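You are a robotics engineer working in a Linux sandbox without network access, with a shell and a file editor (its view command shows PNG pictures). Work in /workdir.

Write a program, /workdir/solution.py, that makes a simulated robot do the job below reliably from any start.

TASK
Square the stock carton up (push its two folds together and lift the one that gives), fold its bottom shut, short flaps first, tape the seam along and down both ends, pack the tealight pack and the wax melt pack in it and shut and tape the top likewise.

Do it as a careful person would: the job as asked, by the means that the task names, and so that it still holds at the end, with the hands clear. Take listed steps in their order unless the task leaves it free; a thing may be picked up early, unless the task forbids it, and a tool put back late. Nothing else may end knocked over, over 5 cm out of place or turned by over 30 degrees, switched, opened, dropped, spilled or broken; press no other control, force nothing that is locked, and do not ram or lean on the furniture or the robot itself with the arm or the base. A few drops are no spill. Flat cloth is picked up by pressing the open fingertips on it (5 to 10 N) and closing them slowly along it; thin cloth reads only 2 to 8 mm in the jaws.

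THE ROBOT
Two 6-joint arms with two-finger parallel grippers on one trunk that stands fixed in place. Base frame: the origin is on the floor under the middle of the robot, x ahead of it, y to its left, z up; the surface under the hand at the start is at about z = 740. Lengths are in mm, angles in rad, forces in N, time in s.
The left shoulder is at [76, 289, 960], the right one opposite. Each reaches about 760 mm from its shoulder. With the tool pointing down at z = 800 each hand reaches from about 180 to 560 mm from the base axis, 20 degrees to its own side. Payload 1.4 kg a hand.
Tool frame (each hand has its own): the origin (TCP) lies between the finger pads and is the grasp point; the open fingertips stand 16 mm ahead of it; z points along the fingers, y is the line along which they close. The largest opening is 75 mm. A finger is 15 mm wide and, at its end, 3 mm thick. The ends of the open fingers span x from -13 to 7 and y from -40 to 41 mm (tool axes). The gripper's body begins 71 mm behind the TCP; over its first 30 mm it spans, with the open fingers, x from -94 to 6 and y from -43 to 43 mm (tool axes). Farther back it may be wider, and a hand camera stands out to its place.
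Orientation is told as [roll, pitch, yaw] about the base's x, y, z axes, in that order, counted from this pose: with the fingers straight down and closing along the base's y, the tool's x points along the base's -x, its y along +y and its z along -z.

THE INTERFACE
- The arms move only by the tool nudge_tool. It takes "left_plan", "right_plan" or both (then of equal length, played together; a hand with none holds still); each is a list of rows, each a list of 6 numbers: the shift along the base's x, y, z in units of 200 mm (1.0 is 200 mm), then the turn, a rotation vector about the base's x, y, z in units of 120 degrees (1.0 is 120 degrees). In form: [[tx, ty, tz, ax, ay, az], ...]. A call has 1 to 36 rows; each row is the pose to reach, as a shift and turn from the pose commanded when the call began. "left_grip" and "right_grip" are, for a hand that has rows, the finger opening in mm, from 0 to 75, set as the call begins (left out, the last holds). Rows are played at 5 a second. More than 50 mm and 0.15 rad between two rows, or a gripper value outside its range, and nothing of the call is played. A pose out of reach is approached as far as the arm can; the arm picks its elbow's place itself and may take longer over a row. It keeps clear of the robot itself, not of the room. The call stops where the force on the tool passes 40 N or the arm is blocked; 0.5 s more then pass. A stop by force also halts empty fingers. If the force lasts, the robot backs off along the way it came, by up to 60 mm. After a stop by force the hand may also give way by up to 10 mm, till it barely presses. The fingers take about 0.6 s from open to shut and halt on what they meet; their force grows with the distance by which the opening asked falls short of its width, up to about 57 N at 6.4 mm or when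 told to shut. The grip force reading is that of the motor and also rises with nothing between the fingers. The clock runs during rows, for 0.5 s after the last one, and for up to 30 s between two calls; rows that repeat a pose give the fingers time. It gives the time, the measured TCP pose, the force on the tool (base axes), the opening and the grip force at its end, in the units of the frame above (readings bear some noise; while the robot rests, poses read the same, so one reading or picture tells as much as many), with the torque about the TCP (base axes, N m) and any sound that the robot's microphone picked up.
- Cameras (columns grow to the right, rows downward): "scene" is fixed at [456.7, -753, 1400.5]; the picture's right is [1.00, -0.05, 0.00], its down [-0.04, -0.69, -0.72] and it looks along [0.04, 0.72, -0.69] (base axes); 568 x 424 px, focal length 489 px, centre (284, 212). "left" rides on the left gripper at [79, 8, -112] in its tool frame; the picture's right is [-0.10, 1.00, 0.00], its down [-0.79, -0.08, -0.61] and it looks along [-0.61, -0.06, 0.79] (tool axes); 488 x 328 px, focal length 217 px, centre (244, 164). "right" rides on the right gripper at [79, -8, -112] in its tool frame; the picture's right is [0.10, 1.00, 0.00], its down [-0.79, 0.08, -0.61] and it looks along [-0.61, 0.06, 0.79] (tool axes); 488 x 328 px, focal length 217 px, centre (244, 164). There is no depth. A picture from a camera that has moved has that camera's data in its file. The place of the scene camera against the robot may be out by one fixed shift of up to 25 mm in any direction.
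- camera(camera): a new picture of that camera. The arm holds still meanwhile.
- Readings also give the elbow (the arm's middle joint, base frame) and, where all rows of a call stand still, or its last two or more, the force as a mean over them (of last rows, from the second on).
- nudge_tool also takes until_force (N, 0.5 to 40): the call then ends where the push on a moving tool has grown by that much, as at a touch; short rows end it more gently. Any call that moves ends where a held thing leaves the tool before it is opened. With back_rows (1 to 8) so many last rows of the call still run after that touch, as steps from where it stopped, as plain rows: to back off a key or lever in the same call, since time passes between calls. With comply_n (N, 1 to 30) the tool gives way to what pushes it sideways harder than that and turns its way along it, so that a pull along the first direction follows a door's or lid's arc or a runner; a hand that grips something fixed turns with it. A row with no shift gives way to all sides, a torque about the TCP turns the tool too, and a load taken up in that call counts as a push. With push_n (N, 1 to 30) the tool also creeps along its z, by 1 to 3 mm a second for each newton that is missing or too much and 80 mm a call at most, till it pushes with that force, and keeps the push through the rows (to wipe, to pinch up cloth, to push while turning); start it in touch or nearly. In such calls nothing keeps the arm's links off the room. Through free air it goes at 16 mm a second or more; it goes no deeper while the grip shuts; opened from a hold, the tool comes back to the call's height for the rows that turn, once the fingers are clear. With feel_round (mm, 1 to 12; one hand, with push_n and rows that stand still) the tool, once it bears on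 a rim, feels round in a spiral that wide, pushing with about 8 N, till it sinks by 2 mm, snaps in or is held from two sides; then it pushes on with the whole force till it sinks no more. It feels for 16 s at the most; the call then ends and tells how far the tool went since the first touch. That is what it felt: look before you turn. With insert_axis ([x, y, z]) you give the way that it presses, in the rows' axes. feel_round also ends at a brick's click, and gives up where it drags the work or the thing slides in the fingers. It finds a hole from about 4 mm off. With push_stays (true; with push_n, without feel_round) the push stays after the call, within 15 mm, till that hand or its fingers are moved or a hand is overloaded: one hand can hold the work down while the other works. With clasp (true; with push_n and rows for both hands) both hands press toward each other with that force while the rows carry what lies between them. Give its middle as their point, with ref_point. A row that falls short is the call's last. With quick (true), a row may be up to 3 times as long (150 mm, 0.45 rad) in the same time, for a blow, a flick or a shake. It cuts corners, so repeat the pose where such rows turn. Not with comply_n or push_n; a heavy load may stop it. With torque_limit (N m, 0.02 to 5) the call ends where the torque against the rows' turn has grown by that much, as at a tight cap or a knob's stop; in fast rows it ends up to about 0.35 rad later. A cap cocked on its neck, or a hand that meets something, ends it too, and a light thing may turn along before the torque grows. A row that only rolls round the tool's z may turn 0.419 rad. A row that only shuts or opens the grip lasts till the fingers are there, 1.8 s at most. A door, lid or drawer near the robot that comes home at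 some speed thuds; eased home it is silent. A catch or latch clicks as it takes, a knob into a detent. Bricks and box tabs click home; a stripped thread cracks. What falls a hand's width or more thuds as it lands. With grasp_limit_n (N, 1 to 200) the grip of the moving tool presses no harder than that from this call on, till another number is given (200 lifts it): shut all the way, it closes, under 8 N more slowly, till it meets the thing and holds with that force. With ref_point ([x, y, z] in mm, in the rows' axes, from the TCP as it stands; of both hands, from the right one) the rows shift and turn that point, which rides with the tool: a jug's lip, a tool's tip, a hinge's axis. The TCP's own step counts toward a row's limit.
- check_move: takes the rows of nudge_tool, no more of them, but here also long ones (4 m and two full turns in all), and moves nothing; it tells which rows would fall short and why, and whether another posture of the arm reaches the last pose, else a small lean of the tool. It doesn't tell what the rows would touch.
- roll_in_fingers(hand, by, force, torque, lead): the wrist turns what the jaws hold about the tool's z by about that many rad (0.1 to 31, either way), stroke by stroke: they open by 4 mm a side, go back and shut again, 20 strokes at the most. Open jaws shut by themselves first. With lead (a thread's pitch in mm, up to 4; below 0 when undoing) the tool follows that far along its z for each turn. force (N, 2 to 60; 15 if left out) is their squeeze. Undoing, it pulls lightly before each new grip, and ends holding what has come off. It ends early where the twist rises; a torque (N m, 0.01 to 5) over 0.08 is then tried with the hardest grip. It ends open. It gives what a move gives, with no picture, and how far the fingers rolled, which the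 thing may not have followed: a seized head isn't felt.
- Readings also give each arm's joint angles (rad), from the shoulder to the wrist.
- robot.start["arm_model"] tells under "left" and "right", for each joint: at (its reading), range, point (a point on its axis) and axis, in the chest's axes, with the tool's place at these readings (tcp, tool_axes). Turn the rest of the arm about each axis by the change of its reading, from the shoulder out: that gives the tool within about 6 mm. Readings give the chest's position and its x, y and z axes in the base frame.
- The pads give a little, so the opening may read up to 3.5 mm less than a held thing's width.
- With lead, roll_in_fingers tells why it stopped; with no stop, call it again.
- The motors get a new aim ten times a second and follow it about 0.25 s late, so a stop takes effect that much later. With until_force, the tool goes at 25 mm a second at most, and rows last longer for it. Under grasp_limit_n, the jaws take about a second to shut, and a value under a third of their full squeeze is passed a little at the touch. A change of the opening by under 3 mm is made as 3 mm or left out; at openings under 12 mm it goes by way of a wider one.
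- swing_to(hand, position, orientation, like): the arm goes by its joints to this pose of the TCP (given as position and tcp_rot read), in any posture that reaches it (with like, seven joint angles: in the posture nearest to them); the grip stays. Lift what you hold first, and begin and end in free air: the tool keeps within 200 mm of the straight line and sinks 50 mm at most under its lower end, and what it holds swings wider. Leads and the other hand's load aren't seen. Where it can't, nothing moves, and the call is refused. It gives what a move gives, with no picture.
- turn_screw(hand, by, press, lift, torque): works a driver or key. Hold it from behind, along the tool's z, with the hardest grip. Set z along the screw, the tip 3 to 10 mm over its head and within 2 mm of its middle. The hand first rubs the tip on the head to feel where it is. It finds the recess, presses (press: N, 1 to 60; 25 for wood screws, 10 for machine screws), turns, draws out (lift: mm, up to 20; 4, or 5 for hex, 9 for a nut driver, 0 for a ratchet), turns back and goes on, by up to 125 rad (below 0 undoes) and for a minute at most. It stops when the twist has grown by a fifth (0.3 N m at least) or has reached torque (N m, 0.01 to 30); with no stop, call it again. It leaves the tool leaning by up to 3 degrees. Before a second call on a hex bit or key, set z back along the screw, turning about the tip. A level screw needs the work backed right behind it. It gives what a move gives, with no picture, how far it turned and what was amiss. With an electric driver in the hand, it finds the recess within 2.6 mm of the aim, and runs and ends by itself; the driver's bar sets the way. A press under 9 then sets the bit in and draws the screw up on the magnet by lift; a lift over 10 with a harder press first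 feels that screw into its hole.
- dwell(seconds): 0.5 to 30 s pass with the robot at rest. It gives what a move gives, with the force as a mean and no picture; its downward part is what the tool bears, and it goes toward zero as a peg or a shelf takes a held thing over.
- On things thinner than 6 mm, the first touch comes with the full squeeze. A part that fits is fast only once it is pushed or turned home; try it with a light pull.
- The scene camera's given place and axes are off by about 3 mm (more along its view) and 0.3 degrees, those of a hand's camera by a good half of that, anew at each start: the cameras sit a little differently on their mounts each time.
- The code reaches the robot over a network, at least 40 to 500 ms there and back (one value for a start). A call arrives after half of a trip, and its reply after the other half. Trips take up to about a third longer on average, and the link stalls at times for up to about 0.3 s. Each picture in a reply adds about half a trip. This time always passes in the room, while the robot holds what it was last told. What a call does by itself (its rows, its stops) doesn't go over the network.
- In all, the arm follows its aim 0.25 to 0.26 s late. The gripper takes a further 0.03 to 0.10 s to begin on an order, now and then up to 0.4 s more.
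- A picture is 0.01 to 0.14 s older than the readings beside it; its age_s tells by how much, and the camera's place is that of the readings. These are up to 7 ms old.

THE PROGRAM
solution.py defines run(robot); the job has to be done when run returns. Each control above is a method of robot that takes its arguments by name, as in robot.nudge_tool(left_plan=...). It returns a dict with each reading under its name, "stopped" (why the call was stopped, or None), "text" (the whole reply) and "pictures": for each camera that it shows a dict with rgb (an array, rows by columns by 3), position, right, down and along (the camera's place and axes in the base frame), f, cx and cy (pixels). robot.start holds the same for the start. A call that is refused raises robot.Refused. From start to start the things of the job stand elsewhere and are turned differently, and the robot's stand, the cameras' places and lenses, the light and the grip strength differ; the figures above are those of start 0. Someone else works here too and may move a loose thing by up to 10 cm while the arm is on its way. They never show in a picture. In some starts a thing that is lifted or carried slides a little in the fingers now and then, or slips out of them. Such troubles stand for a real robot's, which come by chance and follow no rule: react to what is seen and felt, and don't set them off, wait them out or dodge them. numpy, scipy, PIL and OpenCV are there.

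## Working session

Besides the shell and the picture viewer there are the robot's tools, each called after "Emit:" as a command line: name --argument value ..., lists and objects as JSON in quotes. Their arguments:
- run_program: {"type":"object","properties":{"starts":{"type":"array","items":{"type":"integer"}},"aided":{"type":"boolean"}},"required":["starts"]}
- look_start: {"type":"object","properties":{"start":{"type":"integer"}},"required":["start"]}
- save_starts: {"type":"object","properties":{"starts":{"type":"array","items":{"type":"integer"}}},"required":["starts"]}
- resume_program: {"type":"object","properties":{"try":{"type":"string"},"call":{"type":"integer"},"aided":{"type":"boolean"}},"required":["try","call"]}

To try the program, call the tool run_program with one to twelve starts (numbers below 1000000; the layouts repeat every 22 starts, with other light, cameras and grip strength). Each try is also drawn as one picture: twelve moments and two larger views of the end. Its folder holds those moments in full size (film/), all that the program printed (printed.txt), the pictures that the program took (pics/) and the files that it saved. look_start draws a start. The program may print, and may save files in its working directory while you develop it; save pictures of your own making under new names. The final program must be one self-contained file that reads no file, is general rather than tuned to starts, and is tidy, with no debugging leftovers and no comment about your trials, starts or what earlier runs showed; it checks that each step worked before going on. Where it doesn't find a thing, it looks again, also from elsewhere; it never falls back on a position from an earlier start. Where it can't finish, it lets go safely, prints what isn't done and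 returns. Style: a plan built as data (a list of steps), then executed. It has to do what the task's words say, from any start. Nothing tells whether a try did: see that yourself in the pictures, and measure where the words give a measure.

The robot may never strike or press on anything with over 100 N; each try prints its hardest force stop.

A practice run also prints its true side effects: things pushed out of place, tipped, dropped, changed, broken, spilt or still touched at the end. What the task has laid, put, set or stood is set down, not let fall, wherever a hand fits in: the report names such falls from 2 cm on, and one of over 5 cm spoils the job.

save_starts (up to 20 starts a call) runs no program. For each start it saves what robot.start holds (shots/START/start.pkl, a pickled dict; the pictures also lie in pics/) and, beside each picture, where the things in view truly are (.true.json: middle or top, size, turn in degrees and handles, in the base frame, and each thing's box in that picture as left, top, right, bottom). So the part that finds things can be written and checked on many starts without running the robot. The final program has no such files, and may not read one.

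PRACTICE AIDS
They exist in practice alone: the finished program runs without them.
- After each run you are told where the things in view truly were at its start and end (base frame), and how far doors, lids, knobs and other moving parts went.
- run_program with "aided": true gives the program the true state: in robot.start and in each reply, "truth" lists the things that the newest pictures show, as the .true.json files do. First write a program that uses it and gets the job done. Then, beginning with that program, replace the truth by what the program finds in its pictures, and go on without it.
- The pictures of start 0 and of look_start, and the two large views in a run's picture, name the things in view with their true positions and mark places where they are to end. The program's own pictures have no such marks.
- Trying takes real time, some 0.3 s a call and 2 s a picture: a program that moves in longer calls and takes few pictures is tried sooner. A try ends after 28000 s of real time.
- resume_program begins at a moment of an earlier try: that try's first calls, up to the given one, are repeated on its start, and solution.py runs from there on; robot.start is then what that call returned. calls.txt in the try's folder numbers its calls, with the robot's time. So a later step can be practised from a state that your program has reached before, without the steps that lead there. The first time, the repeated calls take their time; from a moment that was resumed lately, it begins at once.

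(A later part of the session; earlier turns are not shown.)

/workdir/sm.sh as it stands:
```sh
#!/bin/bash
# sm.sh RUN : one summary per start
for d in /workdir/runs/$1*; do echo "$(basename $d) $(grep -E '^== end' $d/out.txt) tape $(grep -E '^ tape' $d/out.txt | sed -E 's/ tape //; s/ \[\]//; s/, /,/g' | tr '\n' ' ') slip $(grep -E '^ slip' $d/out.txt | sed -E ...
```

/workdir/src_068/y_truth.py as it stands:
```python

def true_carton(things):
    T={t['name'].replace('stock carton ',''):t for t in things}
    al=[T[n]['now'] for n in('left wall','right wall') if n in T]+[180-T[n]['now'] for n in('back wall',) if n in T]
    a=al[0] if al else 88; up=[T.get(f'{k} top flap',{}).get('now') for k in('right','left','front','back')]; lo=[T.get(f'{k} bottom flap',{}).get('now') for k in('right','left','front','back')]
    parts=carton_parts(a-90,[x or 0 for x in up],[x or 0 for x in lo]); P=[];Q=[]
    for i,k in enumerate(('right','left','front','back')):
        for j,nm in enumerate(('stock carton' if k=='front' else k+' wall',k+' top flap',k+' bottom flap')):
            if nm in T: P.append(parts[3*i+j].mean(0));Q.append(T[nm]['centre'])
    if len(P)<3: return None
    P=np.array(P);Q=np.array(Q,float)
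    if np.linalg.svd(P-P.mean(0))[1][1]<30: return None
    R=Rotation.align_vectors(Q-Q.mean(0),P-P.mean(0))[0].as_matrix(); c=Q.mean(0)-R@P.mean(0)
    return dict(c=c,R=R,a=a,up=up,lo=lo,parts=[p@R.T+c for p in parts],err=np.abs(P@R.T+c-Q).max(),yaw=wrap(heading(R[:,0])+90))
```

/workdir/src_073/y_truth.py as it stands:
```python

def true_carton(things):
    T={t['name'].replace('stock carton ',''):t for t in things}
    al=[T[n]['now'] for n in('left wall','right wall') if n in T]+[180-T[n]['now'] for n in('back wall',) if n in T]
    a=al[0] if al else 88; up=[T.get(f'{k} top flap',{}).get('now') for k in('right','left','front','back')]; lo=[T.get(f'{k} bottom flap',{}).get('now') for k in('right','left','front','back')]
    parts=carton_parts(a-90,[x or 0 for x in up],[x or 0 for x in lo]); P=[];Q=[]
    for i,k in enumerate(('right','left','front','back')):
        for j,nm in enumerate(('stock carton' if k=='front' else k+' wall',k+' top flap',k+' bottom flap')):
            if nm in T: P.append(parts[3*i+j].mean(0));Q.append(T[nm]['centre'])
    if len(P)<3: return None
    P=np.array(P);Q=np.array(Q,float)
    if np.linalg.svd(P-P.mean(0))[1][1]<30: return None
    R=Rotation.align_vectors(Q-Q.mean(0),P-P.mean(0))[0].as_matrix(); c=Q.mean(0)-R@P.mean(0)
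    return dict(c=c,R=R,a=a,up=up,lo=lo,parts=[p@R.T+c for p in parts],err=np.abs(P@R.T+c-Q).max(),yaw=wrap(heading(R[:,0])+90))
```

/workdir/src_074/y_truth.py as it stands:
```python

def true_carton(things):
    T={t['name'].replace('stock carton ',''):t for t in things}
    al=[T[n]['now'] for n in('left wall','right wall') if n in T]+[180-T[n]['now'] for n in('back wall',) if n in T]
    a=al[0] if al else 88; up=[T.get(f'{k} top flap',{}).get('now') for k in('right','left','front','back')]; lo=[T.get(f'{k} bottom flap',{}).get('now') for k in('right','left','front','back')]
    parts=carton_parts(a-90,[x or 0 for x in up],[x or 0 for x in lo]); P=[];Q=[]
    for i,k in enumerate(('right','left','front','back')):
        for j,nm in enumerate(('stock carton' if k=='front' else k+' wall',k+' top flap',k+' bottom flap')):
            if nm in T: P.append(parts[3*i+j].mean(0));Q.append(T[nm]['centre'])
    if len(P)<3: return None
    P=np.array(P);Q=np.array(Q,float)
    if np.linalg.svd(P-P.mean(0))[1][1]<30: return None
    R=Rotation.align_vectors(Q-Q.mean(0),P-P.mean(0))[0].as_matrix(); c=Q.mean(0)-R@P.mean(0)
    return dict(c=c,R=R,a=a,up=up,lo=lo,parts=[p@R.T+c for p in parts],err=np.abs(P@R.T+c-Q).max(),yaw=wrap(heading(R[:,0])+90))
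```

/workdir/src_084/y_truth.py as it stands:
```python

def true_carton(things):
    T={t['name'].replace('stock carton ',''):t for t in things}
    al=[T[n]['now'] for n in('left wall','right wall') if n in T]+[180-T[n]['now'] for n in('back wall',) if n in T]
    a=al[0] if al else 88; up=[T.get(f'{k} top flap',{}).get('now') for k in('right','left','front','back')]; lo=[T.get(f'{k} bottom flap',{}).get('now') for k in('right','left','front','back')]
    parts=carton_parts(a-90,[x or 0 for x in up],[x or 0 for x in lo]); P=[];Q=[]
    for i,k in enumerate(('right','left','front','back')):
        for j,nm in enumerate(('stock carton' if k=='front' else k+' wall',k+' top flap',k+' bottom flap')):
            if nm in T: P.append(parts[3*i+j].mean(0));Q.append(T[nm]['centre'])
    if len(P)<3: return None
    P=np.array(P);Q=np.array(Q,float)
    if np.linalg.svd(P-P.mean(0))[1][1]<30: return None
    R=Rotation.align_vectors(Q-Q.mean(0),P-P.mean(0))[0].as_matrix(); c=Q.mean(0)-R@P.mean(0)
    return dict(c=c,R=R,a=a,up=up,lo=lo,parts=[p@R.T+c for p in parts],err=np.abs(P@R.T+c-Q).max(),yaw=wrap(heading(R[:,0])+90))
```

Emit:
run_program --starts '[220,221,222,223,224,225,226,227,228,229,230,231]' --aided true

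```text
start 220: the program ran to its end; ended at 853 s after 463 calls; force stops 0; side effects: none; picture: runs/084_start220/film.png
truly, at the start (base frame, mm): stock carton middle [487.0, -146.0, 742.0], turned -82.0 degrees; tealight pack middle [432.0, 136.0, 760.0], turned -108.0 degrees; stock carton inside top [443.0, -152.0, 823.0], turned -82.0 degrees; wax melt pack middle [639.0, 92.0, 758.0], turned 118.0 degrees; stock carton front bottom flap middle [396.0, -159.0, 742.0], turned to 0.0 degrees (shut 90.0, open 0.0); stock carton left bottom flap middle [396.0, -128.0, 748.0], turned to 0.0 degrees (shut 90.0, open 0.0); stock carton back bottom flap middle [420.0, -317.0, 751.0], turned to 0.0 degrees (shut 90.0, open 0.0); stock carton right bottom flap middle [428.0, -346.0, 745.0], turned to -0.0 degrees (shut 90.0, open 0.0); stock carton left wall middle [482.0, -116.0, 748.0], turned to 2.0 degrees (shut 90.0, open 0.0); stock carton back wall middle [510.0, -304.0, 751.0], turned to 178.0 degrees (shut 90.0, open 0.0); stock carton left top flap middle [569.0, -103.0, 748.0], turned to 0.0 degrees (shut 90.0, open 0.0); stock carton front top flap middle [577.0, -132.0, 742.0], turned to 0.0 degrees (shut 90.0, open 0.0); stock carton back top flap middle [600.0, -290.0, 751.0], turned to 0.0 degrees (shut 90.0, open 0.0); stock carton right top flap middle [601.0, -321.0, 745.0], turned to -0.0 degrees (shut 90.0, open 0.0); blue tape gun middle [502.0, -491.0, 769.0], turned 10.0 degrees
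truly, at the end (base frame, mm): stock carton middle [553.0, -36.0, 792.0], turned -92.0 degrees; stock carton right top flap middle [468.0, -107.0, 836.0], turned to 94.5 degrees (shut 90.0, open 0.0); stock carton right wall middle [468.0, -148.0, 792.0], turned to 88.2 degrees (shut 90.0, open 0.0); stock carton back top flap middle [430.0, -37.0, 843.0], turned to 90.2 degrees (shut 90.0, open 0.0); stock carton left wall middle [475.0, 76.0, 792.0], turned to 88.2 degrees (shut 90.0, open 0.0); stock carton left top flap middle [475.0, 35.0, 839.0], turned to 90.0 degrees (shut 90.0, open 0.0); stock carton back wall middle [389.0, -36.0, 792.0], turned to 91.8 degrees (shut 90.0, open 0.0); stock carton front top flap middle [512.0, -35.0, 843.0], turned to 90.3 degrees (shut 90.0, open 0.0); blue tape gun middle [503.0, -501.0, 769.0], turned 11.0 degrees
truly, parts that move: stock carton front bottom flap turns from 90 (shut) to 0 (open) degrees: 0 at the start, -1.5 to 90.6 on the way, 90 at the end; stock carton left bottom flap turns from 90 (shut) to 0 (open) degrees: 0 at the start, -1.4 to 161.4 on the way, 89.7 at the end; stock carton back bottom flap turns from 90 (shut) to 0 (open) degrees: 0 at the start, 0 to 90.6 on the way, 90 at the end; stock carton right bottom flap turns from 90 (shut) to 0 (open) degrees: -0 at the start, -1.9 to 160.1 on the way, 89.7 at the end; stock carton left wall turns from 90 (shut) to 0 (open) degrees: 2 at the start, 2 to 135 on the way, 88.2 at the end; stock carton back wall turns from 90 (shut) to 0 (open) degrees: 178 at the start, 45 to 178 on the way, 91.8 at the end; stock carton left top flap turns from 90 (shut) to 0 (open) degrees: 0 at the start, -18.2 to 120.4 on the way, 90 at the end; stock carton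 front top flap turns from 90 (shut) to 0 (open) degrees: 0 at the start, -0.1 to 90.3 on the way, 90.3 at the end
Could not lay the tape gun ready: stopped in row 4 (right hand): the held thing left the tool; the commanded pose is now the measured one

start 221: the program ran to its end; ended at 877 s after 446 calls; force stops 0; side effects: none; picture: runs/084_start221/film.png
truly, at the start (base frame, mm): stock carton middle [461.0, -206.0, 742.0], turned -82.0 degrees; tealight pack middle [445.0, 49.0, 760.0], turned 107.0 degrees; stock carton inside top [417.0, -212.0, 823.0], turned -82.0 degrees; wax melt pack middle [568.0, 13.0, 758.0], turned 178.0 degrees; stock carton back bottom flap middle [394.0, -377.0, 751.0], turned to 0.0 degrees (shut 90.0, open 0.0); stock carton front bottom flap middle [371.0, -219.0, 742.0], turned to 0.0 degrees (shut 90.0, open 0.0); stock carton left bottom flap middle [370.0, -189.0, 748.0], turned to 0.0 degrees (shut 90.0, open 0.0); stock carton back wall middle [484.0, -364.0, 751.0], turned to 178.0 degrees (shut 90.0, open 0.0); stock carton right bottom flap middle [402.0, -407.0, 745.0], turned to -0.0 degrees (shut 90.0, open 0.0); stock carton left wall middle [457.0, -176.0, 748.0], turned to 2.0 degrees (shut 90.0, open 0.0); stock carton right wall middle [488.0, -394.0, 745.0], turned to 2.0 degrees (shut 90.0, open 0.0); stock carton back top flap middle [574.0, -351.0, 751.0], turned to 0.0 degrees (shut 90.0, open 0.0); stock carton front top flap middle [551.0, -193.0, 742.0], turned to 0.0 degrees (shut 90.0, open 0.0); stock carton left top flap middle [543.0, -164.0, 748.0], turned to 0.0 degrees (shut 90.0, open 0.0); stock carton right top flap middle [575.0, -381.0, 745.0], turned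 to -0.0 degrees (shut 90.0, open 0.0); blue tape gun middle [502.0, -591.0, 769.0], turned 10.0 degrees
truly, at the end (base frame, mm): stock carton middle [547.0, -38.0, 792.0], turned -92.0 degrees; stock carton right top flap middle [461.0, -110.0, 836.0], turned to 94.0 degrees (shut 90.0, open 0.0); stock carton right wall middle [461.0, -150.0, 792.0], turned to 87.6 degrees (shut 90.0, open 0.0); stock carton back top flap middle [424.0, -40.0, 843.0], turned to 90.2 degrees (shut 90.0, open 0.0); stock carton left wall middle [468.0, 73.0, 792.0], turned to 87.6 degrees (shut 90.0, open 0.0); stock carton left top flap middle [468.0, 33.0, 839.0], turned to 90.0 degrees (shut 90.0, open 0.0); stock carton back wall middle [383.0, -39.0, 792.0], turned to 92.4 degrees (shut 90.0, open 0.0); stock carton front top flap middle [506.0, -36.0, 843.0], turned to 90.3 degrees (shut 90.0, open 0.0); blue tape gun middle [500.0, -595.0, 769.0], turned 9.0 degrees
truly, parts that move: stock carton back bottom flap turns from 90 (shut) to 0 (open) degrees: 0 at the start, 0 to 90.5 on the way, 90 at the end; stock carton front bottom flap turns from 90 (shut) to 0 (open) degrees: 0 at the start, -1.5 to 90.5 on the way, 90 at the end; stock carton left bottom flap turns from 90 (shut) to 0 (open) degrees: 0 at the start, 0 to 161.9 on the way, 89.7 at the end; stock carton back wall turns from 90 (shut) to 0 (open) degrees: 178 at the start, 45 to 178 on the way, 92.4 at the end; stock carton right bottom flap turns from 90 (shut) to 0 (open) degrees: -0 at the start, -2.7 to 160.5 on the way, 89.7 at the end; stock carton left wall turns from 90 (shut) to 0 (open) degrees: 2 at the start, 2 to 135 on the way, 87.6 at the end; stock carton right wall turns from 90 (shut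) to 0 (open) degrees: 2 at the start, 2 to 135 on the way, 87.6 at the end; stock carton back top flap turns from 90 (shut) to 0 (open) degrees: 0 at the start, -1.4 to 90.4 on the way, 90.2 at the end
Could not pack the tealight pack: something is in the fingers' way

start 222: the program ran to its end; ended at 996 s after 496 calls; force stops 0; side effects: none; picture: runs/084_start222/film.png
truly, at the start (base frame, mm): stock carton middle [495.0, -125.0, 742.0], turned -59.0 degrees; tealight pack middle [393.0, 104.0, 760.0], turned -40.0 degrees; stock carton inside top [457.0, -148.0, 823.0], turned -59.0 degrees; wax melt pack middle [697.0, 109.0, 758.0], turned -178.0 degrees; stock carton left bottom flap middle [405.0, -145.0, 748.0], turned to 0.0 degrees (shut 90.0, open 0.0); stock carton front bottom flap middle [417.0, -173.0, 742.0], turned to 0.0 degrees (shut 90.0, open 0.0); stock carton left wall middle [479.0, -100.0, 748.0], turned to 2.0 degrees (shut 90.0, open 0.0); stock carton back bottom flap middle [499.0, -310.0, 751.0], turned to 0.0 degrees (shut 90.0, open 0.0); stock carton back wall middle [577.0, -262.0, 751.0], turned to 178.0 degrees (shut 90.0, open 0.0); stock carton left top flap middle [554.0, -54.0, 748.0], turned to 0.0 degrees (shut 90.0, open 0.0); stock carton front top flap middle [573.0, -78.0, 742.0], turned to 0.0 degrees (shut 90.0, open 0.0); stock carton back top flap middle [656.0, -215.0, 751.0], turned to 0.0 degrees (shut 90.0, open 0.0); blue tape gun middle [502.0, -541.0, 769.0], turned 10.0 degrees
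truly, at the end (base frame, mm): stock carton middle [548.0, -33.0, 792.0], turned -89.0 degrees; stock carton right top flap middle [466.0, -109.0, 835.0], turned to 95.2 degrees (shut 90.0, open 0.0); stock carton right wall middle [468.0, -150.0, 792.0], turned to 87.6 degrees (shut 90.0, open 0.0); stock carton back top flap middle [425.0, -42.0, 843.0], turned to 90.2 degrees (shut 90.0, open 0.0); stock carton left wall middle [464.0, 74.0, 792.0], turned to 87.6 degrees (shut 90.0, open 0.0); stock carton back wall middle [384.0, -42.0, 792.0], turned to 92.4 degrees (shut 90.0, open 0.0); stock carton left top flap middle [466.0, 33.0, 839.0], turned to 90.0 degrees (shut 90.0, open 0.0); stock carton front top flap middle [507.0, -34.0, 843.0], turned to 90.3 degrees (shut 90.0, open 0.0); blue tape gun middle [502.0, -543.0, 769.0], turned 9.0 degrees
truly, parts that move: stock carton left bottom flap turns from 90 (shut) to 0 (open) degrees: 0 at the start, -0.7 to 160.1 on the way, 89.7 at the end; stock carton front bottom flap turns from 90 (shut) to 0 (open) degrees: 0 at the start, -1.5 to 90.5 on the way, 90 at the end; stock carton left wall turns from 90 (shut) to 0 (open) degrees: 2 at the start, 2 to 135 on the way, 87.6 at the end; stock carton back bottom flap turns from 90 (shut) to 0 (open) degrees: 0 at the start, 0 to 90.6 on the way, 90 at the end; stock carton back wall turns from 90 (shut) to 0 (open) degrees: 178 at the start, 45 to 178 on the way, 92.4 at the end; stock carton left top flap turns from 90 (shut) to 0 (open) degrees: 0 at the start, -17.3 to 122.9 on the way, 90 at the end; stock carton front top flap turns from 90 (shut) to 0 (open) degrees: 0 at the start, -0.4 to 90.3 on the way, 90.3 at the end; stock carton back top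 flap turns from 90 (shut) to 0 (open) degrees: 0 at the start, -2.2 to 90.3 on the way, 90.2 at the end
Could not set the packs aside: stopped in row 4 (left hand): the held thing left the tool; the commanded pose is now the measured one
Could not tape the top: the tape gun has sagged in the fingers
Could not tape the top: stopped in row 7 (right hand): the held thing left the tool; the commanded pose is now the measured one

start 223: the program ran to its end; ended at 860 s after 427 calls; force stops 0; side effects: none; picture: runs/084_start223/film.png
truly, at the start (base frame, mm): stock carton middle [406.0, -32.0, 742.0], turned -77.0 degrees; tealight pack middle [532.0, 343.0, 760.0], turned 118.0 degrees; stock carton inside top [362.0, -42.0, 823.0], turned -77.0 degrees; wax melt pack middle [650.0, 89.0, 758.0], turned -68.0 degrees; stock carton left bottom flap middle [314.0, -22.0, 748.0], turned to 0.0 degrees (shut 90.0, open 0.0); stock carton front bottom flap middle [317.0, -52.0, 742.0], turned to 0.0 degrees (shut 90.0, open 0.0); stock carton back bottom flap middle [353.0, -208.0, 751.0], turned to 0.0 degrees (shut 90.0, open 0.0); stock carton left wall middle [399.0, -2.0, 748.0], turned to 2.0 degrees (shut 90.0, open 0.0); stock carton right bottom flap middle [363.0, -237.0, 745.0], turned to -0.0 degrees (shut 90.0, open 0.0); stock carton back wall middle [442.0, -187.0, 751.0], turned to 178.0 degrees (shut 90.0, open 0.0); stock carton right wall middle [449.0, -217.0, 745.0], turned to 2.0 degrees (shut 90.0, open 0.0); stock carton left top flap middle [484.0, 17.0, 748.0], turned to 0.0 degrees (shut 90.0, open 0.0); stock carton front top flap middle [495.0, -11.0, 742.0], turned to 0.0 degrees (shut 90.0, open 0.0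); stock carton back top flap middle [531.0, -167.0, 751.0], turned to 0.0 degrees (shut 90.0, open 0.0)
truly, at the end (base frame, mm): stock carton middle [562.0, -38.0, 792.0], turned -93.0 degrees; stock carton right top flap middle [475.0, -108.0, 837.0], turned to 93.4 degrees (shut 90.0, open 0.0); stock carton right wall middle [475.0, -149.0, 792.0], turned to 87.6 degrees (shut 90.0, open 0.0); stock carton back top flap middle [439.0, -39.0, 843.0], turned to 90.2 degrees (shut 90.0, open 0.0); blue tape gun middle [503.0, -443.0, 769.0], turned 9.0 degrees; stock carton left wall middle [485.0, 74.0, 792.0], turned to 87.6 degrees (shut 90.0, open 0.0); stock carton left top flap middle [485.0, 34.0, 839.0], turned to 90.0 degrees (shut 90.0, open 0.0); stock carton back wall middle [398.0, -37.0, 792.0], turned to 92.4 degrees (shut 90.0, open 0.0); stock carton front top flap middle [521.0, -36.0, 843.0], turned to 90.3 degrees (shut 90.0, open 0.0)
truly, parts that move: stock carton left bottom flap turns from 90 (shut) to 0 (open) degrees: 0 at the start, -1.2 to 160.5 on the way, 89.7 at the end; stock carton front bottom flap turns from 90 (shut) to 0 (open) degrees: 0 at the start, -1.5 to 90.5 on the way, 90 at the end; stock carton back bottom flap turns from 90 (shut) to 0 (open) degrees: 0 at the start, 0 to 90.6 on the way, 90 at the end; stock carton left wall turns from 90 (shut) to 0 (open) degrees: 2 at the start, 2 to 135 on the way, 87.6 at the end; stock carton right bottom flap turns from 90 (shut) to 0 (open) degrees: -0 at the start, -2.3 to 162.5 on the way, 93.3 at the end; stock carton back wall turns from 90 (shut) to 0 (open) degrees: 178 at the start, 45 to 178 on the way, 92.4 at the end; stock carton right wall turns from 90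 (shut) to 0 (open) degrees: 2 at the start, 2 to 135 on the way, 87.6 at the end; stock carton left top flap turns from 90 (shut) to 0 (open) degrees: 0 at the start, -18.1 to 118.7 on the way, 90 at the end

start 224: the program ran to its end; ended at 937 s after 461 calls; force stops 0; side effects: none; picture: runs/084_start224/film.png
truly, at the start (base frame, mm): stock carton middle [501.0, -134.0, 742.0], turned -87.0 degrees; tealight pack middle [589.0, 176.0, 760.0], turned -163.0 degrees; stock carton inside top [457.0, -137.0, 823.0], turned -87.0 degrees; wax melt pack middle [741.0, 151.0, 758.0], turned 85.0 degrees; stock carton front bottom flap middle [410.0, -140.0, 742.0], turned to 0.0 degrees (shut 90.0, open 0.0); stock carton left bottom flap middle [412.0, -109.0, 748.0], turned to 0.0 degrees (shut 90.0, open 0.0); stock carton back bottom flap middle [419.0, -299.0, 751.0], turned to 0.0 degrees (shut 90.0, open 0.0); stock carton left wall middle [499.0, -104.0, 748.0], turned to 2.0 degrees (shut 90.0, open 0.0); stock carton right bottom flap middle [425.0, -329.0, 745.0], turned to -0.0 degrees (shut 90.0, open 0.0); stock carton back wall middle [510.0, -294.0, 751.0], turned to 178.0 degrees (shut 90.0, open 0.0); stock carton right wall middle [512.0, -324.0, 745.0], turned to 2.0 degrees (shut 90.0, open 0.0); stock carton left top flap middle [587.0, -99.0, 748.0], turned to 0.0 degrees (shut 90.0, open 0.0); stock carton front top flap middle [592.0, -129.0, 742.0], turned to 0.0 degrees (shut 90.0, open 0.0); stock carton back top flap middle [601.0, -289.0, 751.0], turned to 0.0 degrees (shut 90.0, open 0.0); stock carton right top flap middle [599.0, -319.0, 745.0], turned to -0.0 degrees (shut 90.0, open 0.0)
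truly, at the end (base frame, mm): stock carton middle [556.0, -30.0, 792.0], turned -89.0 degrees; stock carton right top flap middle [475.0, -106.0, 836.0], turned to 94.8 degrees (shut 90.0, open 0.0); stock carton right wall middle [478.0, -147.0, 792.0], turned to 87.6 degrees (shut 90.0, open 0.0); stock carton back top flap middle [434.0, -39.0, 843.0], turned to 90.2 degrees (shut 90.0, open 0.0); stock carton back wall middle [393.0, -40.0, 792.0], turned to 92.4 degrees (shut 90.0, open 0.0); stock carton left wall middle [472.0, 77.0, 792.0], turned to 87.6 degrees (shut 90.0, open 0.0); stock carton left top flap middle [475.0, 36.0, 839.0], turned to 90.0 degrees (shut 90.0, open 0.0); stock carton front top flap middle [516.0, -31.0, 843.0], turned to 90.3 degrees (shut 90.0, open 0.0); blue tape gun middle [587.0, -490.0, 769.0], turned 10.0 degrees
truly, parts that move: stock carton front bottom flap turns from 90 (shut) to 0 (open) degrees: 0 at the start, -1.5 to 90.5 on the way, 90 at the end; stock carton left bottom flap turns from 90 (shut) to 0 (open) degrees: 0 at the start, -0.8 to 159.3 on the way, 89.7 at the end; stock carton back bottom flap turns from 90 (shut) to 0 (open) degrees: 0 at the start, 0 to 90.5 on the way, 90 at the end; stock carton left wall turns from 90 (shut) to 0 (open) degrees: 2 at the start, 2 to 135 on the way, 87.6 at the end; stock carton right bottom flap turns from 90 (shut) to 0 (open) degrees: -0 at the start, -1.4 to 159.8 on the way, 89.7 at the end; stock carton back wall turns from 90 (shut) to 0 (open) degrees: 178 at the start, 45 to 178 on the way, 92.4 at the end; stock carton right wall turns from 90 (shut) to 0 (open) degrees: 2 at the start, 2 to 135 on the way, 87.6 at the end; stock carton left top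 flap turns from 90 (shut) to 0 (open) degrees: 0 at the start, -18.1 to 117.1 on the way, 90 at the end
Could not tape the top: the tape doesn't cover the seam and both ends

start 225: the program ran to its end; ended at 850 s after 438 calls; force stops 0; side effects: none; picture: runs/084_start225/film.png
truly, at the start (base frame, mm): stock carton middle [526.0, -154.0, 742.0], turned -87.0 degrees; tealight pack middle [493.0, 261.0, 760.0], turned 87.0 degrees; stock carton inside top [481.0, -156.0, 823.0], turned -87.0 degrees; wax melt pack middle [638.0, 84.0, 758.0], turned -38.0 degrees; stock carton front bottom flap middle [435.0, -158.0, 742.0], turned to 0.0 degrees (shut 90.0, open 0.0); stock carton left bottom flap middle [437.0, -128.0, 748.0], turned to 0.0 degrees (shut 90.0, open 0.0); stock carton back bottom flap middle [442.0, -318.0, 751.0], turned to 0.0 degrees (shut 90.0, open 0.0); stock carton left wall middle [525.0, -124.0, 748.0], turned to 2.0 degrees (shut 90.0, open 0.0); stock carton back wall middle [534.0, -313.0, 751.0], turned to 178.0 degrees (shut 90.0, open 0.0); stock carton left top flap middle [612.0, -119.0, 748.0], turned to 0.0 degrees (shut 90.0, open 0.0); stock carton front top flap middle [617.0, -149.0, 742.0], turned to 0.0 degrees (shut 90.0, open 0.0); stock carton back top flap middle [625.0, -309.0, 751.0], turned to 0.0 degrees (shut 90.0, open 0.0); blue tape gun middle [552.0, -541.0, 769.0], turned 10.0 degrees
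truly, at the end (base frame, mm): stock carton middle [562.0, -28.0, 792.0], turned -88.0 degrees; stock carton right top flap middle [481.0, -105.0, 836.0], turned to 93.8 degrees (shut 90.0, open 0.0); stock carton right wall middle [484.0, -145.0, 792.0], turned to 87.6 degrees (shut 90.0, open 0.0); stock carton back top flap middle [440.0, -38.0, 843.0], turned to 90.2 degrees (shut 90.0, open 0.0); stock carton left wall middle [478.0, 78.0, 792.0], turned to 87.6 degrees (shut 90.0, open 0.0); stock carton back wall middle [399.0, -39.0, 792.0], turned to 92.4 degrees (shut 90.0, open 0.0); stock carton left top flap middle [480.0, 38.0, 839.0], turned to 90.0 degrees (shut 90.0, open 0.0); stock carton front top flap middle [522.0, -29.0, 843.0], turned to 90.3 degrees (shut 90.0, open 0.0); blue tape gun middle [552.0, -546.0, 769.0], turned 9.0 degrees
truly, parts that move: stock carton front bottom flap turns from 90 (shut) to 0 (open) degrees: 0 at the start, -1.5 to 90.4 on the way, 90 at the end; stock carton left bottom flap turns from 90 (shut) to 0 (open) degrees: 0 at the start, -2 to 158.8 on the way, 89.7 at the end; stock carton back bottom flap turns from 90 (shut) to 0 (open) degrees: 0 at the start, 0 to 90.6 on the way, 90 at the end; stock carton left wall turns from 90 (shut) to 0 (open) degrees: 2 at the start, 2 to 135 on the way, 87.6 at the end; stock carton back wall turns from 90 (shut) to 0 (open) degrees: 178 at the start, 45 to 178 on the way, 92.4 at the end; stock carton left top flap turns from 90 (shut) to 0 (open) degrees: 0 at the start, -18.4 to 117.5 on the way, 90 at the end; stock carton front top flap turns from 90 (shut) to 0 (open) degrees: 0 at the start, -0.7 to 90.3 on the way, 90.3 at the end; stock carton back top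 flap turns from 90 (shut) to 0 (open) degrees: 0 at the start, -0.9 to 90.3 on the way, 90.2 at the end
Could not set the packs aside: stopped in row 4 (left hand): the held thing left the tool; the commanded pose is now the measured one

start 226: the program ran to its end; ended at 857 s after 432 calls; force stops 0; side effects: none; picture: runs/084_start226/film.png
truly, at the start (base frame, mm): stock carton middle [516.0, -173.0, 742.0], turned -99.0 degrees; tealight pack middle [497.0, 168.0, 760.0], turned -83.0 degrees; stock carton inside top [472.0, -166.0, 823.0], turned -99.0 degrees; wax melt pack middle [463.0, 28.0, 758.0], turned -127.0 degrees; stock carton right bottom flap middle [399.0, -347.0, 745.0], turned to -0.0 degrees (shut 90.0, open 0.0); stock carton back bottom flap middle [400.0, -316.0, 751.0], turned to 0.0 degrees (shut 90.0, open 0.0); stock carton back wall middle [490.0, -331.0, 751.0], turned to 178.0 degrees (shut 90.0, open 0.0); blue tape gun middle [552.0, -591.0, 769.0], turned 10.0 degrees; stock carton back top flap middle [581.0, -346.0, 751.0], turned to 0.0 degrees (shut 90.0, open 0.0); stock carton front bottom flap middle [426.0, -158.0, 742.0], turned to 0.0 degrees (shut 90.0, open 0.0)
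truly, at the end (base frame, mm): stock carton middle [555.0, -30.0, 792.0], turned -88.0 degrees; stock carton right top flap middle [474.0, -107.0, 836.0], turned to 94.1 degrees (shut 90.0, open 0.0); stock carton right wall middle [477.0, -148.0, 792.0], turned to 87.6 degrees (shut 90.0, open 0.0); stock carton back top flap middle [433.0, -41.0, 843.0], turned to 90.2 degrees (shut 90.0, open 0.0); stock carton left wall middle [470.0, 76.0, 792.0], turned to 87.6 degrees (shut 90.0, open 0.0); stock carton left top flap middle [473.0, 35.0, 839.0], turned to 90.0 degrees (shut 90.0, open 0.0); stock carton back wall middle [392.0, -42.0, 792.0], turned to 92.4 degrees (shut 90.0, open 0.0); stock carton front top flap middle [515.0, -31.0, 843.0], turned to 90.3 degrees (shut 90.0, open 0.0); blue tape gun middle [542.0, -591.0, 769.0], turned 10.0 degrees
truly, parts that move: stock carton right bottom flap turns from 90 (shut) to 0 (open) degrees: -0 at the start, -1.9 to 161.5 on the way, 89.7 at the end; stock carton back bottom flap turns from 90 (shut) to 0 (open) degrees: 0 at the start, 0 to 90.6 on the way, 90 at the end; stock carton back wall turns from 90 (shut) to 0 (open) degrees: 178 at the start, 45 to 178 on the way, 92.4 at the end; stock carton back top flap turns from 90 (shut) to 0 (open) degrees: 0 at the start, -1.9 to 90.4 on the way, 90.2 at the end; stock carton front bottom flap turns from 90 (shut) to 0 (open) degrees: 0 at the start, -1.5 to 90.5 on the way, 90 at the end; stock carton left bottom flap turns from 90 (shut) to 0 (open) degrees: 0 at the start, -2.1 to 158.8 on the way, 89.7 at the end; stock carton left wall turns from 90 (shut) to 0 (open) degrees: 2 at the start, 2 to 135 on the way, 87.6 at the end; stock carton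 front top flap turns from 90 (shut) to 0 (open) degrees: 0 at the start, -0.8 to 90.3 on the way, 90.3 at the end

start 227: the program ran to its end; ended at 883 s after 451 calls; force stops 0; side effects: none; picture: runs/084_start227/film.png
truly, at the start (base frame, mm): stock carton middle [520.0, -113.0, 742.0], turned -101.0 degrees; tealight pack middle [391.0, 160.0, 760.0], turned 0.0 degrees; stock carton inside top [477.0, -104.0, 823.0], turned -101.0 degrees; wax melt pack middle [543.0, 82.0, 758.0], turned -11.0 degrees; stock carton right bottom flap middle [399.0, -283.0, 745.0], turned to -0.0 degrees (shut 90.0, open 0.0); stock carton back bottom flap middle [400.0, -252.0, 751.0], turned to 0.0 degrees (shut 90.0, open 0.0); blue tape gun middle [502.0, -541.0, 769.0], turned 10.0 degrees; stock carton right wall middle [484.0, -299.0, 745.0], turned to 2.0 degrees (shut 90.0, open 0.0); stock carton back wall middle [490.0, -270.0, 751.0], turned to 178.0 degrees (shut 90.0, open 0.0); stock carton right top flap middle [570.0, -316.0, 745.0], turned to -0.0 degrees (shut 90.0, open 0.0)
truly, at the end (base frame, mm): stock carton middle [550.0, -18.0, 792.0], turned -82.0 degrees; stock carton right top flap middle [479.0, -102.0, 836.0], turned to 94.6 degrees (shut 90.0, open 0.0); stock carton right wall middle [485.0, -142.0, 792.0], turned to 88.3 degrees (shut 90.0, open 0.0); stock carton back top flap middle [429.0, -40.0, 843.0], turned to 90.2 degrees (shut 90.0, open 0.0); stock carton back wall middle [389.0, -46.0, 792.0], turned to 91.7 degrees (shut 90.0, open 0.0); stock carton left wall middle [453.0, 79.0, 792.0], turned to 88.3 degrees (shut 90.0, open 0.0); stock carton left top flap middle [460.0, 39.0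, 839.0], turned to 90.0 degrees (shut 90.0, open 0.0); stock carton front top flap middle [510.0, -23.0, 843.0], turned to 90.2 degrees (shut 90.0, open 0.0); blue tape gun middle [503.0, -544.0, 769.0], turned 9.0 degrees
truly, parts that move: stock carton right bottom flap turns from 90 (shut) to 0 (open) degrees: -0 at the start, -2.4 to 161.3 on the way, 94.4 at the end; stock carton back bottom flap turns from 90 (shut) to 0 (open) degrees: 0 at the start, -1.1 to 90.8 on the way, 90 at the end; stock carton right wall turns from 90 (shut) to 0 (open) degrees: 2 at the start, 2 to 135 on the way, 88.3 at the end; stock carton back wall turns from 90 (shut) to 0 (open) degrees: 178 at the start, 45 to 178 on the way, 91.7 at the end; stock carton right top flap turns from 90 (shut) to 0 (open) degrees: -0 at the start, -16.9 to 155.6 on the way, 94.6 at the end; stock carton back top flap turns from 90 (shut) to 0 (open) degrees: 0 at the start, -1.5 to 90.3 on the way, 90.2 at the end; stock carton left bottom flap turns from 90 (shut) to 0 (open) degrees: 0 at the start, -6.3 to 158.3 on the way, 89.7 at the end; stock carton front bottom flap turns from 90 (shut) to 0 (open) degrees: 0 at the start, -1.5 to 90.5 on the way, 90 at the end

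start 228: the program ran to its end; ended at 861 s after 421 calls; force stops 0; side effects: none; picture: runs/084_start228/film.png
truly, at the start (base frame, mm): stock carton middle [404.0, -184.0, 742.0], turned -83.0 degrees; tealight pack middle [505.0, 80.0, 760.0], turned -163.0 degrees; stock carton inside top [360.0, -189.0, 823.0], turned -83.0 degrees; wax melt pack middle [364.0, 87.0, 758.0], turned 104.0 degrees; stock carton front bottom flap middle [314.0, -195.0, 742.0], turned to 0.0 degrees (shut 90.0, open 0.0); stock carton left bottom flap middle [314.0, -165.0, 748.0], turned to 0.0 degrees (shut 90.0, open 0.0); stock carton back bottom flap middle [334.0, -354.0, 751.0], turned to 0.0 degrees (shut 90.0, open 0.0); stock carton left wall middle [400.0, -154.0, 748.0], turned to 2.0 degrees (shut 90.0, open 0.0); stock carton back wall middle [425.0, -342.0, 751.0], turned to 178.0 degrees (shut 90.0, open 0.0); stock carton left top flap middle [487.0, -143.0, 748.0], turned to 0.0 degrees (shut 90.0, open 0.0); stock carton front top flap middle [495.0, -172.0, 742.0], turned to 0.0 degrees (shut 90.0, open 0.0); stock carton back top flap middle [515.0, -331.0, 751.0], turned to 0.0 degrees (shut 90.0, open 0.0); blue tape gun middle [452.0, -541.0, 769.0], turned 10.0 degrees
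truly, at the end (base frame, mm): stock carton middle [559.0, -26.0, 792.0], turned -89.0 degrees; stock carton right top flap middle [477.0, -102.0, 837.0], turned to 93.0 degrees (shut 90.0, open 0.0); stock carton right wall middle [480.0, -143.0, 792.0], turned to 87.6 degrees (shut 90.0, open 0.0); stock carton back top flap middle [436.0, -35.0, 843.0], turned to 90.2 degrees (shut 90.0, open 0.0); stock carton left wall middle [475.0, 81.0, 792.0], turned to 87.6 degrees (shut 90.0, open 0.0); stock carton left top flap middle [477.0, 40.0, 839.0], turned to 90.0 degrees (shut 90.0, open 0.0); stock carton back wall middle [396.0, -36.0, 792.0], turned to 92.4 degrees (shut 90.0, open 0.0); blue tape gun middle [452.0, -544.0, 769.0], turned 9.0 degrees; stock carton front top flap middle [518.0, -27.0, 843.0], turned to 90.3 degrees (shut 90.0, open 0.0)
truly, parts that move: stock carton front bottom flap turns from 90 (shut) to 0 (open) degrees: 0 at the start, -1.5 to 90.5 on the way, 90 at the end; stock carton left bottom flap turns from 90 (shut) to 0 (open) degrees: 0 at the start, -1.3 to 160.1 on the way, 89.7 at the end; stock carton back bottom flap turns from 90 (shut) to 0 (open) degrees: 0 at the start, 0 to 90.6 on the way, 90 at the end; stock carton left wall turns from 90 (shut) to 0 (open) degrees: 2 at the start, 2 to 135 on the way, 87.6 at the end; stock carton back wall turns from 90 (shut) to 0 (open) degrees: 178 at the start, 45 to 178 on the way, 92.4 at the end; stock carton left top flap turns from 90 (shut) to 0 (open) degrees: 0 at the start, -18.4 to 113.8 on the way, 90 at the end; stock carton front top flap turns from 90 (shut) to 0 (open) degrees: 0 at the start, -0.6 to 90.3 on the way, 90.3 at the end; stock carton back top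 flap turns from 90 (shut) to 0 (open) degrees: 0 at the start, -1.4 to 90.3 on the way, 90.2 at the end

start 229: the program ran to its end; ended at 815 s after 420 calls; force stops 0; side effects: none; picture: runs/084_start229/film.png
truly, at the start (base frame, mm): stock carton middle [473.0, -70.0, 742.0], turned -90.0 degrees; tealight pack middle [422.0, 255.0, 760.0], turned 95.0 degrees; stock carton inside top [428.0, -70.0, 823.0], turned -90.0 degrees; wax melt pack middle [617.0, 223.0, 758.0], turned -167.0 degrees; stock carton front bottom flap middle [382.0, -70.0, 742.0], turned to 0.0 degrees (shut 90.0, open 0.0); stock carton back bottom flap middle [382.0, -230.0, 751.0], turned to 0.0 degrees (shut 90.0, open 0.0); stock carton left bottom flap middle [386.0, -40.0, 748.0], turned to 0.0 degrees (shut 90.0, open 0.0); stock carton right bottom flap middle [386.0, -260.0, 745.0], turned to -0.0 degrees (shut 90.0, open 0.0); stock carton back wall middle [473.0, -230.0, 751.0], turned to 178.0 degrees (shut 90.0, open 0.0); stock carton left wall middle [473.0, -40.0, 748.0], turned to 2.0 degrees (shut 90.0, open 0.0); stock carton right wall middle [473.0, -260.0, 745.0], turned to 2.0 degrees (shut 90.0, open 0.0); stock carton left top flap middle [560.0, -40.0, 748.0], turned to 0.0 degrees (shut 90.0, open 0.0); stock carton front top flap middle [564.0, -70.0, 742.0], turned to 0.0 degrees (shut 90.0, open 0.0); stock carton back top flap middle [564.0, -230.0, 751.0], turned to 0.0 degrees (shut 90.0, open 0.0)
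truly, at the end (base frame, mm): stock carton middle [555.0, -35.0, 792.0], turned -88.0 degrees; stock carton right top flap middle [475.0, -113.0, 836.0], turned to 94.0 degrees (shut 90.0, open 0.0); stock carton right wall middle [478.0, -154.0, 792.0], turned to 87.6 degrees (shut 90.0, open 0.0); stock carton back top flap middle [432.0, -47.0, 843.0], turned to 90.2 degrees (shut 90.0, open 0.0); stock carton back wall middle [391.0, -49.0, 792.0], turned to 92.4 degrees (shut 90.0, open 0.0); stock carton left wall middle [468.0, 70.0, 792.0], turned to 87.6 degrees (shut 90.0, open 0.0); stock carton left top flap middle [472.0, 29.0, 839.0], turned to 90.0 degrees (shut 90.0, open 0.0); blue tape gun middle [488.0, -490.0, 769.0], turned 9.0 degrees; stock carton front top flap middle [514.0, -37.0, 843.0], turned to 90.3 degrees (shut 90.0, open 0.0)
truly, parts that move: stock carton front bottom flap turns from 90 (shut) to 0 (open) degrees: 0 at the start, -1.5 to 90.5 on the way, 90 at the end; stock carton back bottom flap turns from 90 (shut) to 0 (open) degrees: 0 at the start, 0 to 90.5 on the way, 90 at the end; stock carton left bottom flap turns from 90 (shut) to 0 (open) degrees: 0 at the start, -2 to 158.9 on the way, 89.7 at the end; stock carton right bottom flap turns from 90 (shut) to 0 (open) degrees: -0 at the start, -1.6 to 159.9 on the way, 89.7 at the end; stock carton back wall turns from 90 (shut) to 0 (open) degrees: 178 at the start, 45 to 178 on the way, 92.4 at the end; stock carton left wall turns from 90 (shut) to 0 (open) degrees: 2 at the start, 2 to 135 on the way, 87.6 at the end; stock carton right wall turns from 90 (shut) to 0 (open) degrees: 2 at the start, 2 to 135 on the way, 87.6 at the end; stock carton left top flap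 turns from 90 (shut) to 0 (open) degrees: 0 at the start, -17.8 to 123 on the way, 90 at the end

start 230: the program ran to its end; ended at 888 s after 480 calls; force stops 0; side effects: none; picture: runs/084_start230/film.png
truly, at the start (base frame, mm): stock carton middle [497.0, -201.0, 742.0], turned -78.0 degrees; tealight pack middle [418.0, 133.0, 760.0], turned 67.0 degrees; stock carton inside top [453.0, -210.0, 823.0], turned -78.0 degrees; wax melt pack middle [519.0, 56.0, 758.0], turned 108.0 degrees; stock carton back bottom flap middle [441.0, -377.0, 751.0], turned to 0.0 degrees (shut 90.0, open 0.0); stock carton front bottom flap middle [407.0, -220.0, 742.0], turned to 0.0 degrees (shut 90.0, open 0.0); stock carton left bottom flap middle [405.0, -190.0, 748.0], turned to 0.0 degrees (shut 90.0, open 0.0); stock carton back wall middle [530.0, -357.0, 751.0], turned to 178.0 degrees (shut 90.0, open 0.0); stock carton left wall middle [490.0, -172.0, 748.0], turned to 2.0 degrees (shut 90.0, open 0.0); stock carton back top flap middle [619.0, -338.0, 751.0], turned to 0.0 degrees (shut 90.0, open 0.0); stock carton front top flap middle [586.0, -182.0, 742.0], turned to 0.0 degrees (shut 90.0, open 0.0); stock carton left top flap middle [576.0, -153.0, 748.0], turned to 0.0 degrees (shut 90.0, open 0.0); blue tape gun middle [502.0, -591.0, 769.0], turned 10.0 degrees
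truly, at the end (base frame, mm): stock carton middle [547.0, -38.0, 792.0], turned -91.0 degrees; stock carton right top flap middle [463.0, -111.0, 836.0], turned to 94.9 degrees (shut 90.0, open 0.0); stock carton right wall middle [463.0, -152.0, 792.0], turned to 87.6 degrees (shut 90.0, open 0.0); stock carton back top flap middle [424.0, -42.0, 843.0], turned to 90.2 degrees (shut 90.0, open 0.0); stock carton left wall middle [467.0, 72.0, 792.0], turned to 87.6 degrees (shut 90.0, open 0.0); stock carton left top flap middle [468.0, 31.0, 839.0], turned to 90.0 degrees (shut 90.0, open 0.0); stock carton back wall middle [383.0, -42.0, 792.0], turned to 92.4 degrees (shut 90.0, open 0.0); stock carton front top flap middle [506.0, -37.0, 843.0], turned to 90.3 degrees (shut 90.0, open 0.0); blue tape gun middle [491.0, -589.0, 769.0], turned 10.0 degrees
truly, parts that move: stock carton back bottom flap turns from 90 (shut) to 0 (open) degrees: 0 at the start, 0 to 90.6 on the way, 90 at the end; stock carton front bottom flap turns from 90 (shut) to 0 (open) degrees: 0 at the start, -1.5 to 90.5 on the way, 90 at the end; stock carton left bottom flap turns from 90 (shut) to 0 (open) degrees: 0 at the start, -0.9 to 159.7 on the way, 89.7 at the end; stock carton back wall turns from 90 (shut) to 0 (open) degrees: 178 at the start, 45 to 178 on the way, 92.4 at the end; stock carton left wall turns from 90 (shut) to 0 (open) degrees: 2 at the start, 2 to 135 on the way, 87.6 at the end; stock carton back top flap turns from 90 (shut) to 0 (open) degrees: 0 at the start, -2 to 90.4 on the way, 90.2 at the end; stock carton front top flap turns from 90 (shut) to 0 (open) degrees: 0 at the start, 0 to 90.3 on the way, 90.3 at the end; stock carton left top flap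 turns from 90 (shut) to 0 (open) degrees: 0 at the start, -17.9 to 119.5 on the way, 90 at the end
Could not pack the wax melt pack: something is in the fingers' way

start 231: the program ran to its end; ended at 871 s after 427 calls; force stops 0; side effects: none; picture: runs/084_start231/film.png
truly, at the start (base frame, mm): stock carton middle [535.0, -157.0, 742.0], turned -113.0 degrees; tealight pack middle [363.0, 115.0, 760.0], turned 99.0 degrees; stock carton inside top [494.0, -140.0, 823.0], turned -113.0 degrees; wax melt pack middle [600.0, 87.0, 758.0], turned -24.0 degrees; stock carton back bottom flap middle [389.0, -269.0, 751.0], turned to 0.0 degrees (shut 90.0, open 0.0); stock carton right bottom flap middle [381.0, -299.0, 745.0], turned to -0.0 degrees (shut 90.0, open 0.0); stock carton back wall middle [473.0, -305.0, 751.0], turned to 178.0 degrees (shut 90.0, open 0.0); stock carton front bottom flap middle [451.0, -122.0, 742.0], turned to 0.0 degrees (shut 90.0, open 0.0); stock carton right wall middle [462.0, -333.0, 745.0], turned to 2.0 degrees (shut 90.0, open 0.0); stock carton left bottom flap middle [466.0, -96.0, 748.0], turned to 0.0 degrees (shut 90.0, open 0.0); stock carton left wall middle [547.0, -129.0, 748.0], turned to 2.0 degrees (shut 90.0, open 0.0); stock carton back top flap middle [558.0, -340.0, 751.0], turned to 0.0 degrees (shut 90.0, open 0.0); stock carton right top flap middle [542.0, -366.0, 745.0], turned to -0.0 degrees (shut 90.0, open 0.0); stock carton front top flap middle [619.0, -192.0, 742.0], turned to 0.0 degrees (shut 90.0, open 0.0); stock carton left top flap middle [627.0, -163.0, 748.0], turned to 0.0 degrees (shut 90.0, open 0.0)
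truly, at the end (base frame, mm): stock carton middle [550.0, -39.0, 792.0], turned -96.0 degrees; stock carton right top flap middle [458.0, -103.0, 835.0], turned to 96.3 degrees (shut 90.0, open 0.0); stock carton right wall middle [455.0, -144.0, 792.0], turned to 87.6 degrees (shut 90.0, open 0.0); stock carton back top flap middle [427.0, -31.0, 843.0], turned to 90.3 degrees (shut 90.0, open 0.0); stock carton left wall middle [480.0, 79.0, 792.0], turned to 87.6 degrees (shut 90.0, open 0.0); stock carton left top flap middle [477.0, 38.0, 839.0], turned to 90.0 degrees (shut 90.0, open 0.0); stock carton back wall middle [386.0, -27.0, 792.0], turned to 92.4 degrees (shut 90.0, open 0.0); stock carton front top flap middle [509.0, -34.0, 843.0], turned to 90.3 degrees (shut 90.0, open 0.0)
truly, parts that move: stock carton back bottom flap turns from 90 (shut) to 0 (open) degrees: 0 at the start, 0 to 90.5 on the way, 90 at the end; stock carton right bottom flap turns from 90 (shut) to 0 (open) degrees: -0 at the start, -4.4 to 162.5 on the way, 89.7 at the end; stock carton back wall turns from 90 (shut) to 0 (open) degrees: 178 at the start, 45 to 178 on the way, 92.4 at the end; stock carton front bottom flap turns from 90 (shut) to 0 (open) degrees: 0 at the start, -1.5 to 90.5 on the way, 90 at the end; stock carton right wall turns from 90 (shut) to 0 (open) degrees: 2 at the start, 2 to 135 on the way, 87.6 at the end; stock carton left bottom flap turns from 90 (shut) to 0 (open) degrees: 0 at the start, -1.1 to 159.6 on the way, 89.7 at the end; stock carton left wall turns from 90 (shut) to 0 (open) degrees: 2 at the start, 2 to 135 on the way, 87.6 at the end; stock carton back top flap turns from 90 (shut) to 0 (open) degrees: 0 at the start, -1.3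 to 90.5 on the way, 90.3 at the end
```

```bash
cd /workdir && ./sm.sh 084 | head -100 && wc -l src/*.py && cat mk.sh
```

```text
084_start220 == end call 463 real 1022 tape [1.0,1.0,1.0] [1.0,1.0,1.0]  slip (0,1,2).80 (3,2,-1).69 (2,3,2).71 (3,1,5).85 (4,3,6).72 (3,4,1).82 
084_start221 == end call 446 real 1065 tape [1.0,1.0,1.0] [1.0,1.0,1.0]  slip (2,3,2).81 (2,1,-1).83 (2,3,1).71 (2,1,-0).88 (3,2,-0).75 (2,2,2).77 
084_start222 == end call 496 real 1260 tape [1.0,1.0,1.0] [1.0,1.0,1.0]  slip (2,5,1).78 (2,1,2).80 (1,3,3).69 (12,-9,34).67 (12,-11,31).78 (3,1,0).80 (2,3,1).63 (4,3,1).84 
084_start223 == end call 427 real 1023 tape [1.0,1.0,1.0] [1.0,1.0,1.0]  slip (2,2,1).80 (1,0,-0).82 (1,3,2).74 (2,0,-1).85 (1,3,1).69 (3,3,1).83 
084_start224 == end call 461 real 1106 tape [1.0,1.0,1.0] [1.0,1.0,0.12] [1.0,1.0,0.75]  slip (1,-4,8).54 (4,1,-1).73 (2,5,1).72 (5,2,-1).77 (3,4,1).73 (1,-3,7).58 
084_start225 == end call 438 real 1023 tape [1.0,1.0,1.0] [1.0,1.0,1.0]  slip (0,3,0).81 (0,1,4).78 (0,2,5).79 (1,3,-1).84 (0,5,4).79 (1,3,1).84 
084_start226 == end call 432 real 1009 tape [1.0,1.0,1.0] [1.0,1.0,1.0]  slip (2,4,1).79 (3,0,-2).64 (4,3,3).71 (2,1,0).82 (5,1,1).62 (0,-1,6).51 
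084_start227 == end call 451 real 1080 tape [1.0,1.0,1.0] [1.0,1.0,1.0]  slip (2,3,1).80 (4,1,1).81 (4,3,1).72 (4,1,1).86 (1,4,2).69 (1,-2,6).59 
084_start228 == end call 421 real 1033 tape [1.0,1.0,1.0] [1.0,1.0,1.0]  slip (2,2,1).76 (3,2,-0).81 (0,4,1).71 (3,-0,0).87 (3,1,1).68 (2,-3,5).58 
084_start229 == end call 420 real 1015 tape [1.0,1.0,1.0] [1.0,1.0,1.0]  slip (4,4,1).80 (2,1,-0).77 (2,2,1).71 (2,1,-0).80 (2,3,1).69 (2,-4,7).56 
084_start230 == end call 480 real 1071 tape [1.0,1.0,1.0] [1.0,1.0,1.0]  slip (2,-0,5).58 (4,0,0).78 (3,2,2).71 (3,1,-0).85 (3,3,1).71 (1,-3,6).58 
084_start231 == end call 427 real 1045 tape [1.0,1.0,1.0] [1.0,1.0,1.0]  slip (-0,-0,4).56 (5,1,-1).81 (7,2,1).74 (3,2,4).79 (4,3,3).70 (3,-1,4).62 
  187 src/a_geo.py
  181 src/b_see.py
  218 src/c_things.py
  150 src/d_arms.py
  146 src/e_poses.py
  274 src/f_job.py
  330 src/g_carton.py
  146 src/h_tape.py
   52 src/i_plan.py
   14 src/y_truth.py
  133 src/z_dev.py
 1831 total
#!/bin/bash
# mk.sh final | mk.sh ['python overrides']
cd /workdir
if [ "$1" = final ]; then cat src/[a-i]_*.py > solution.py; else (cat src/[a-i]_*.py src/y_truth.py src/z_dev.py; echo "$1") > solution.py; fi
python3 -m py_compile solution.py
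```

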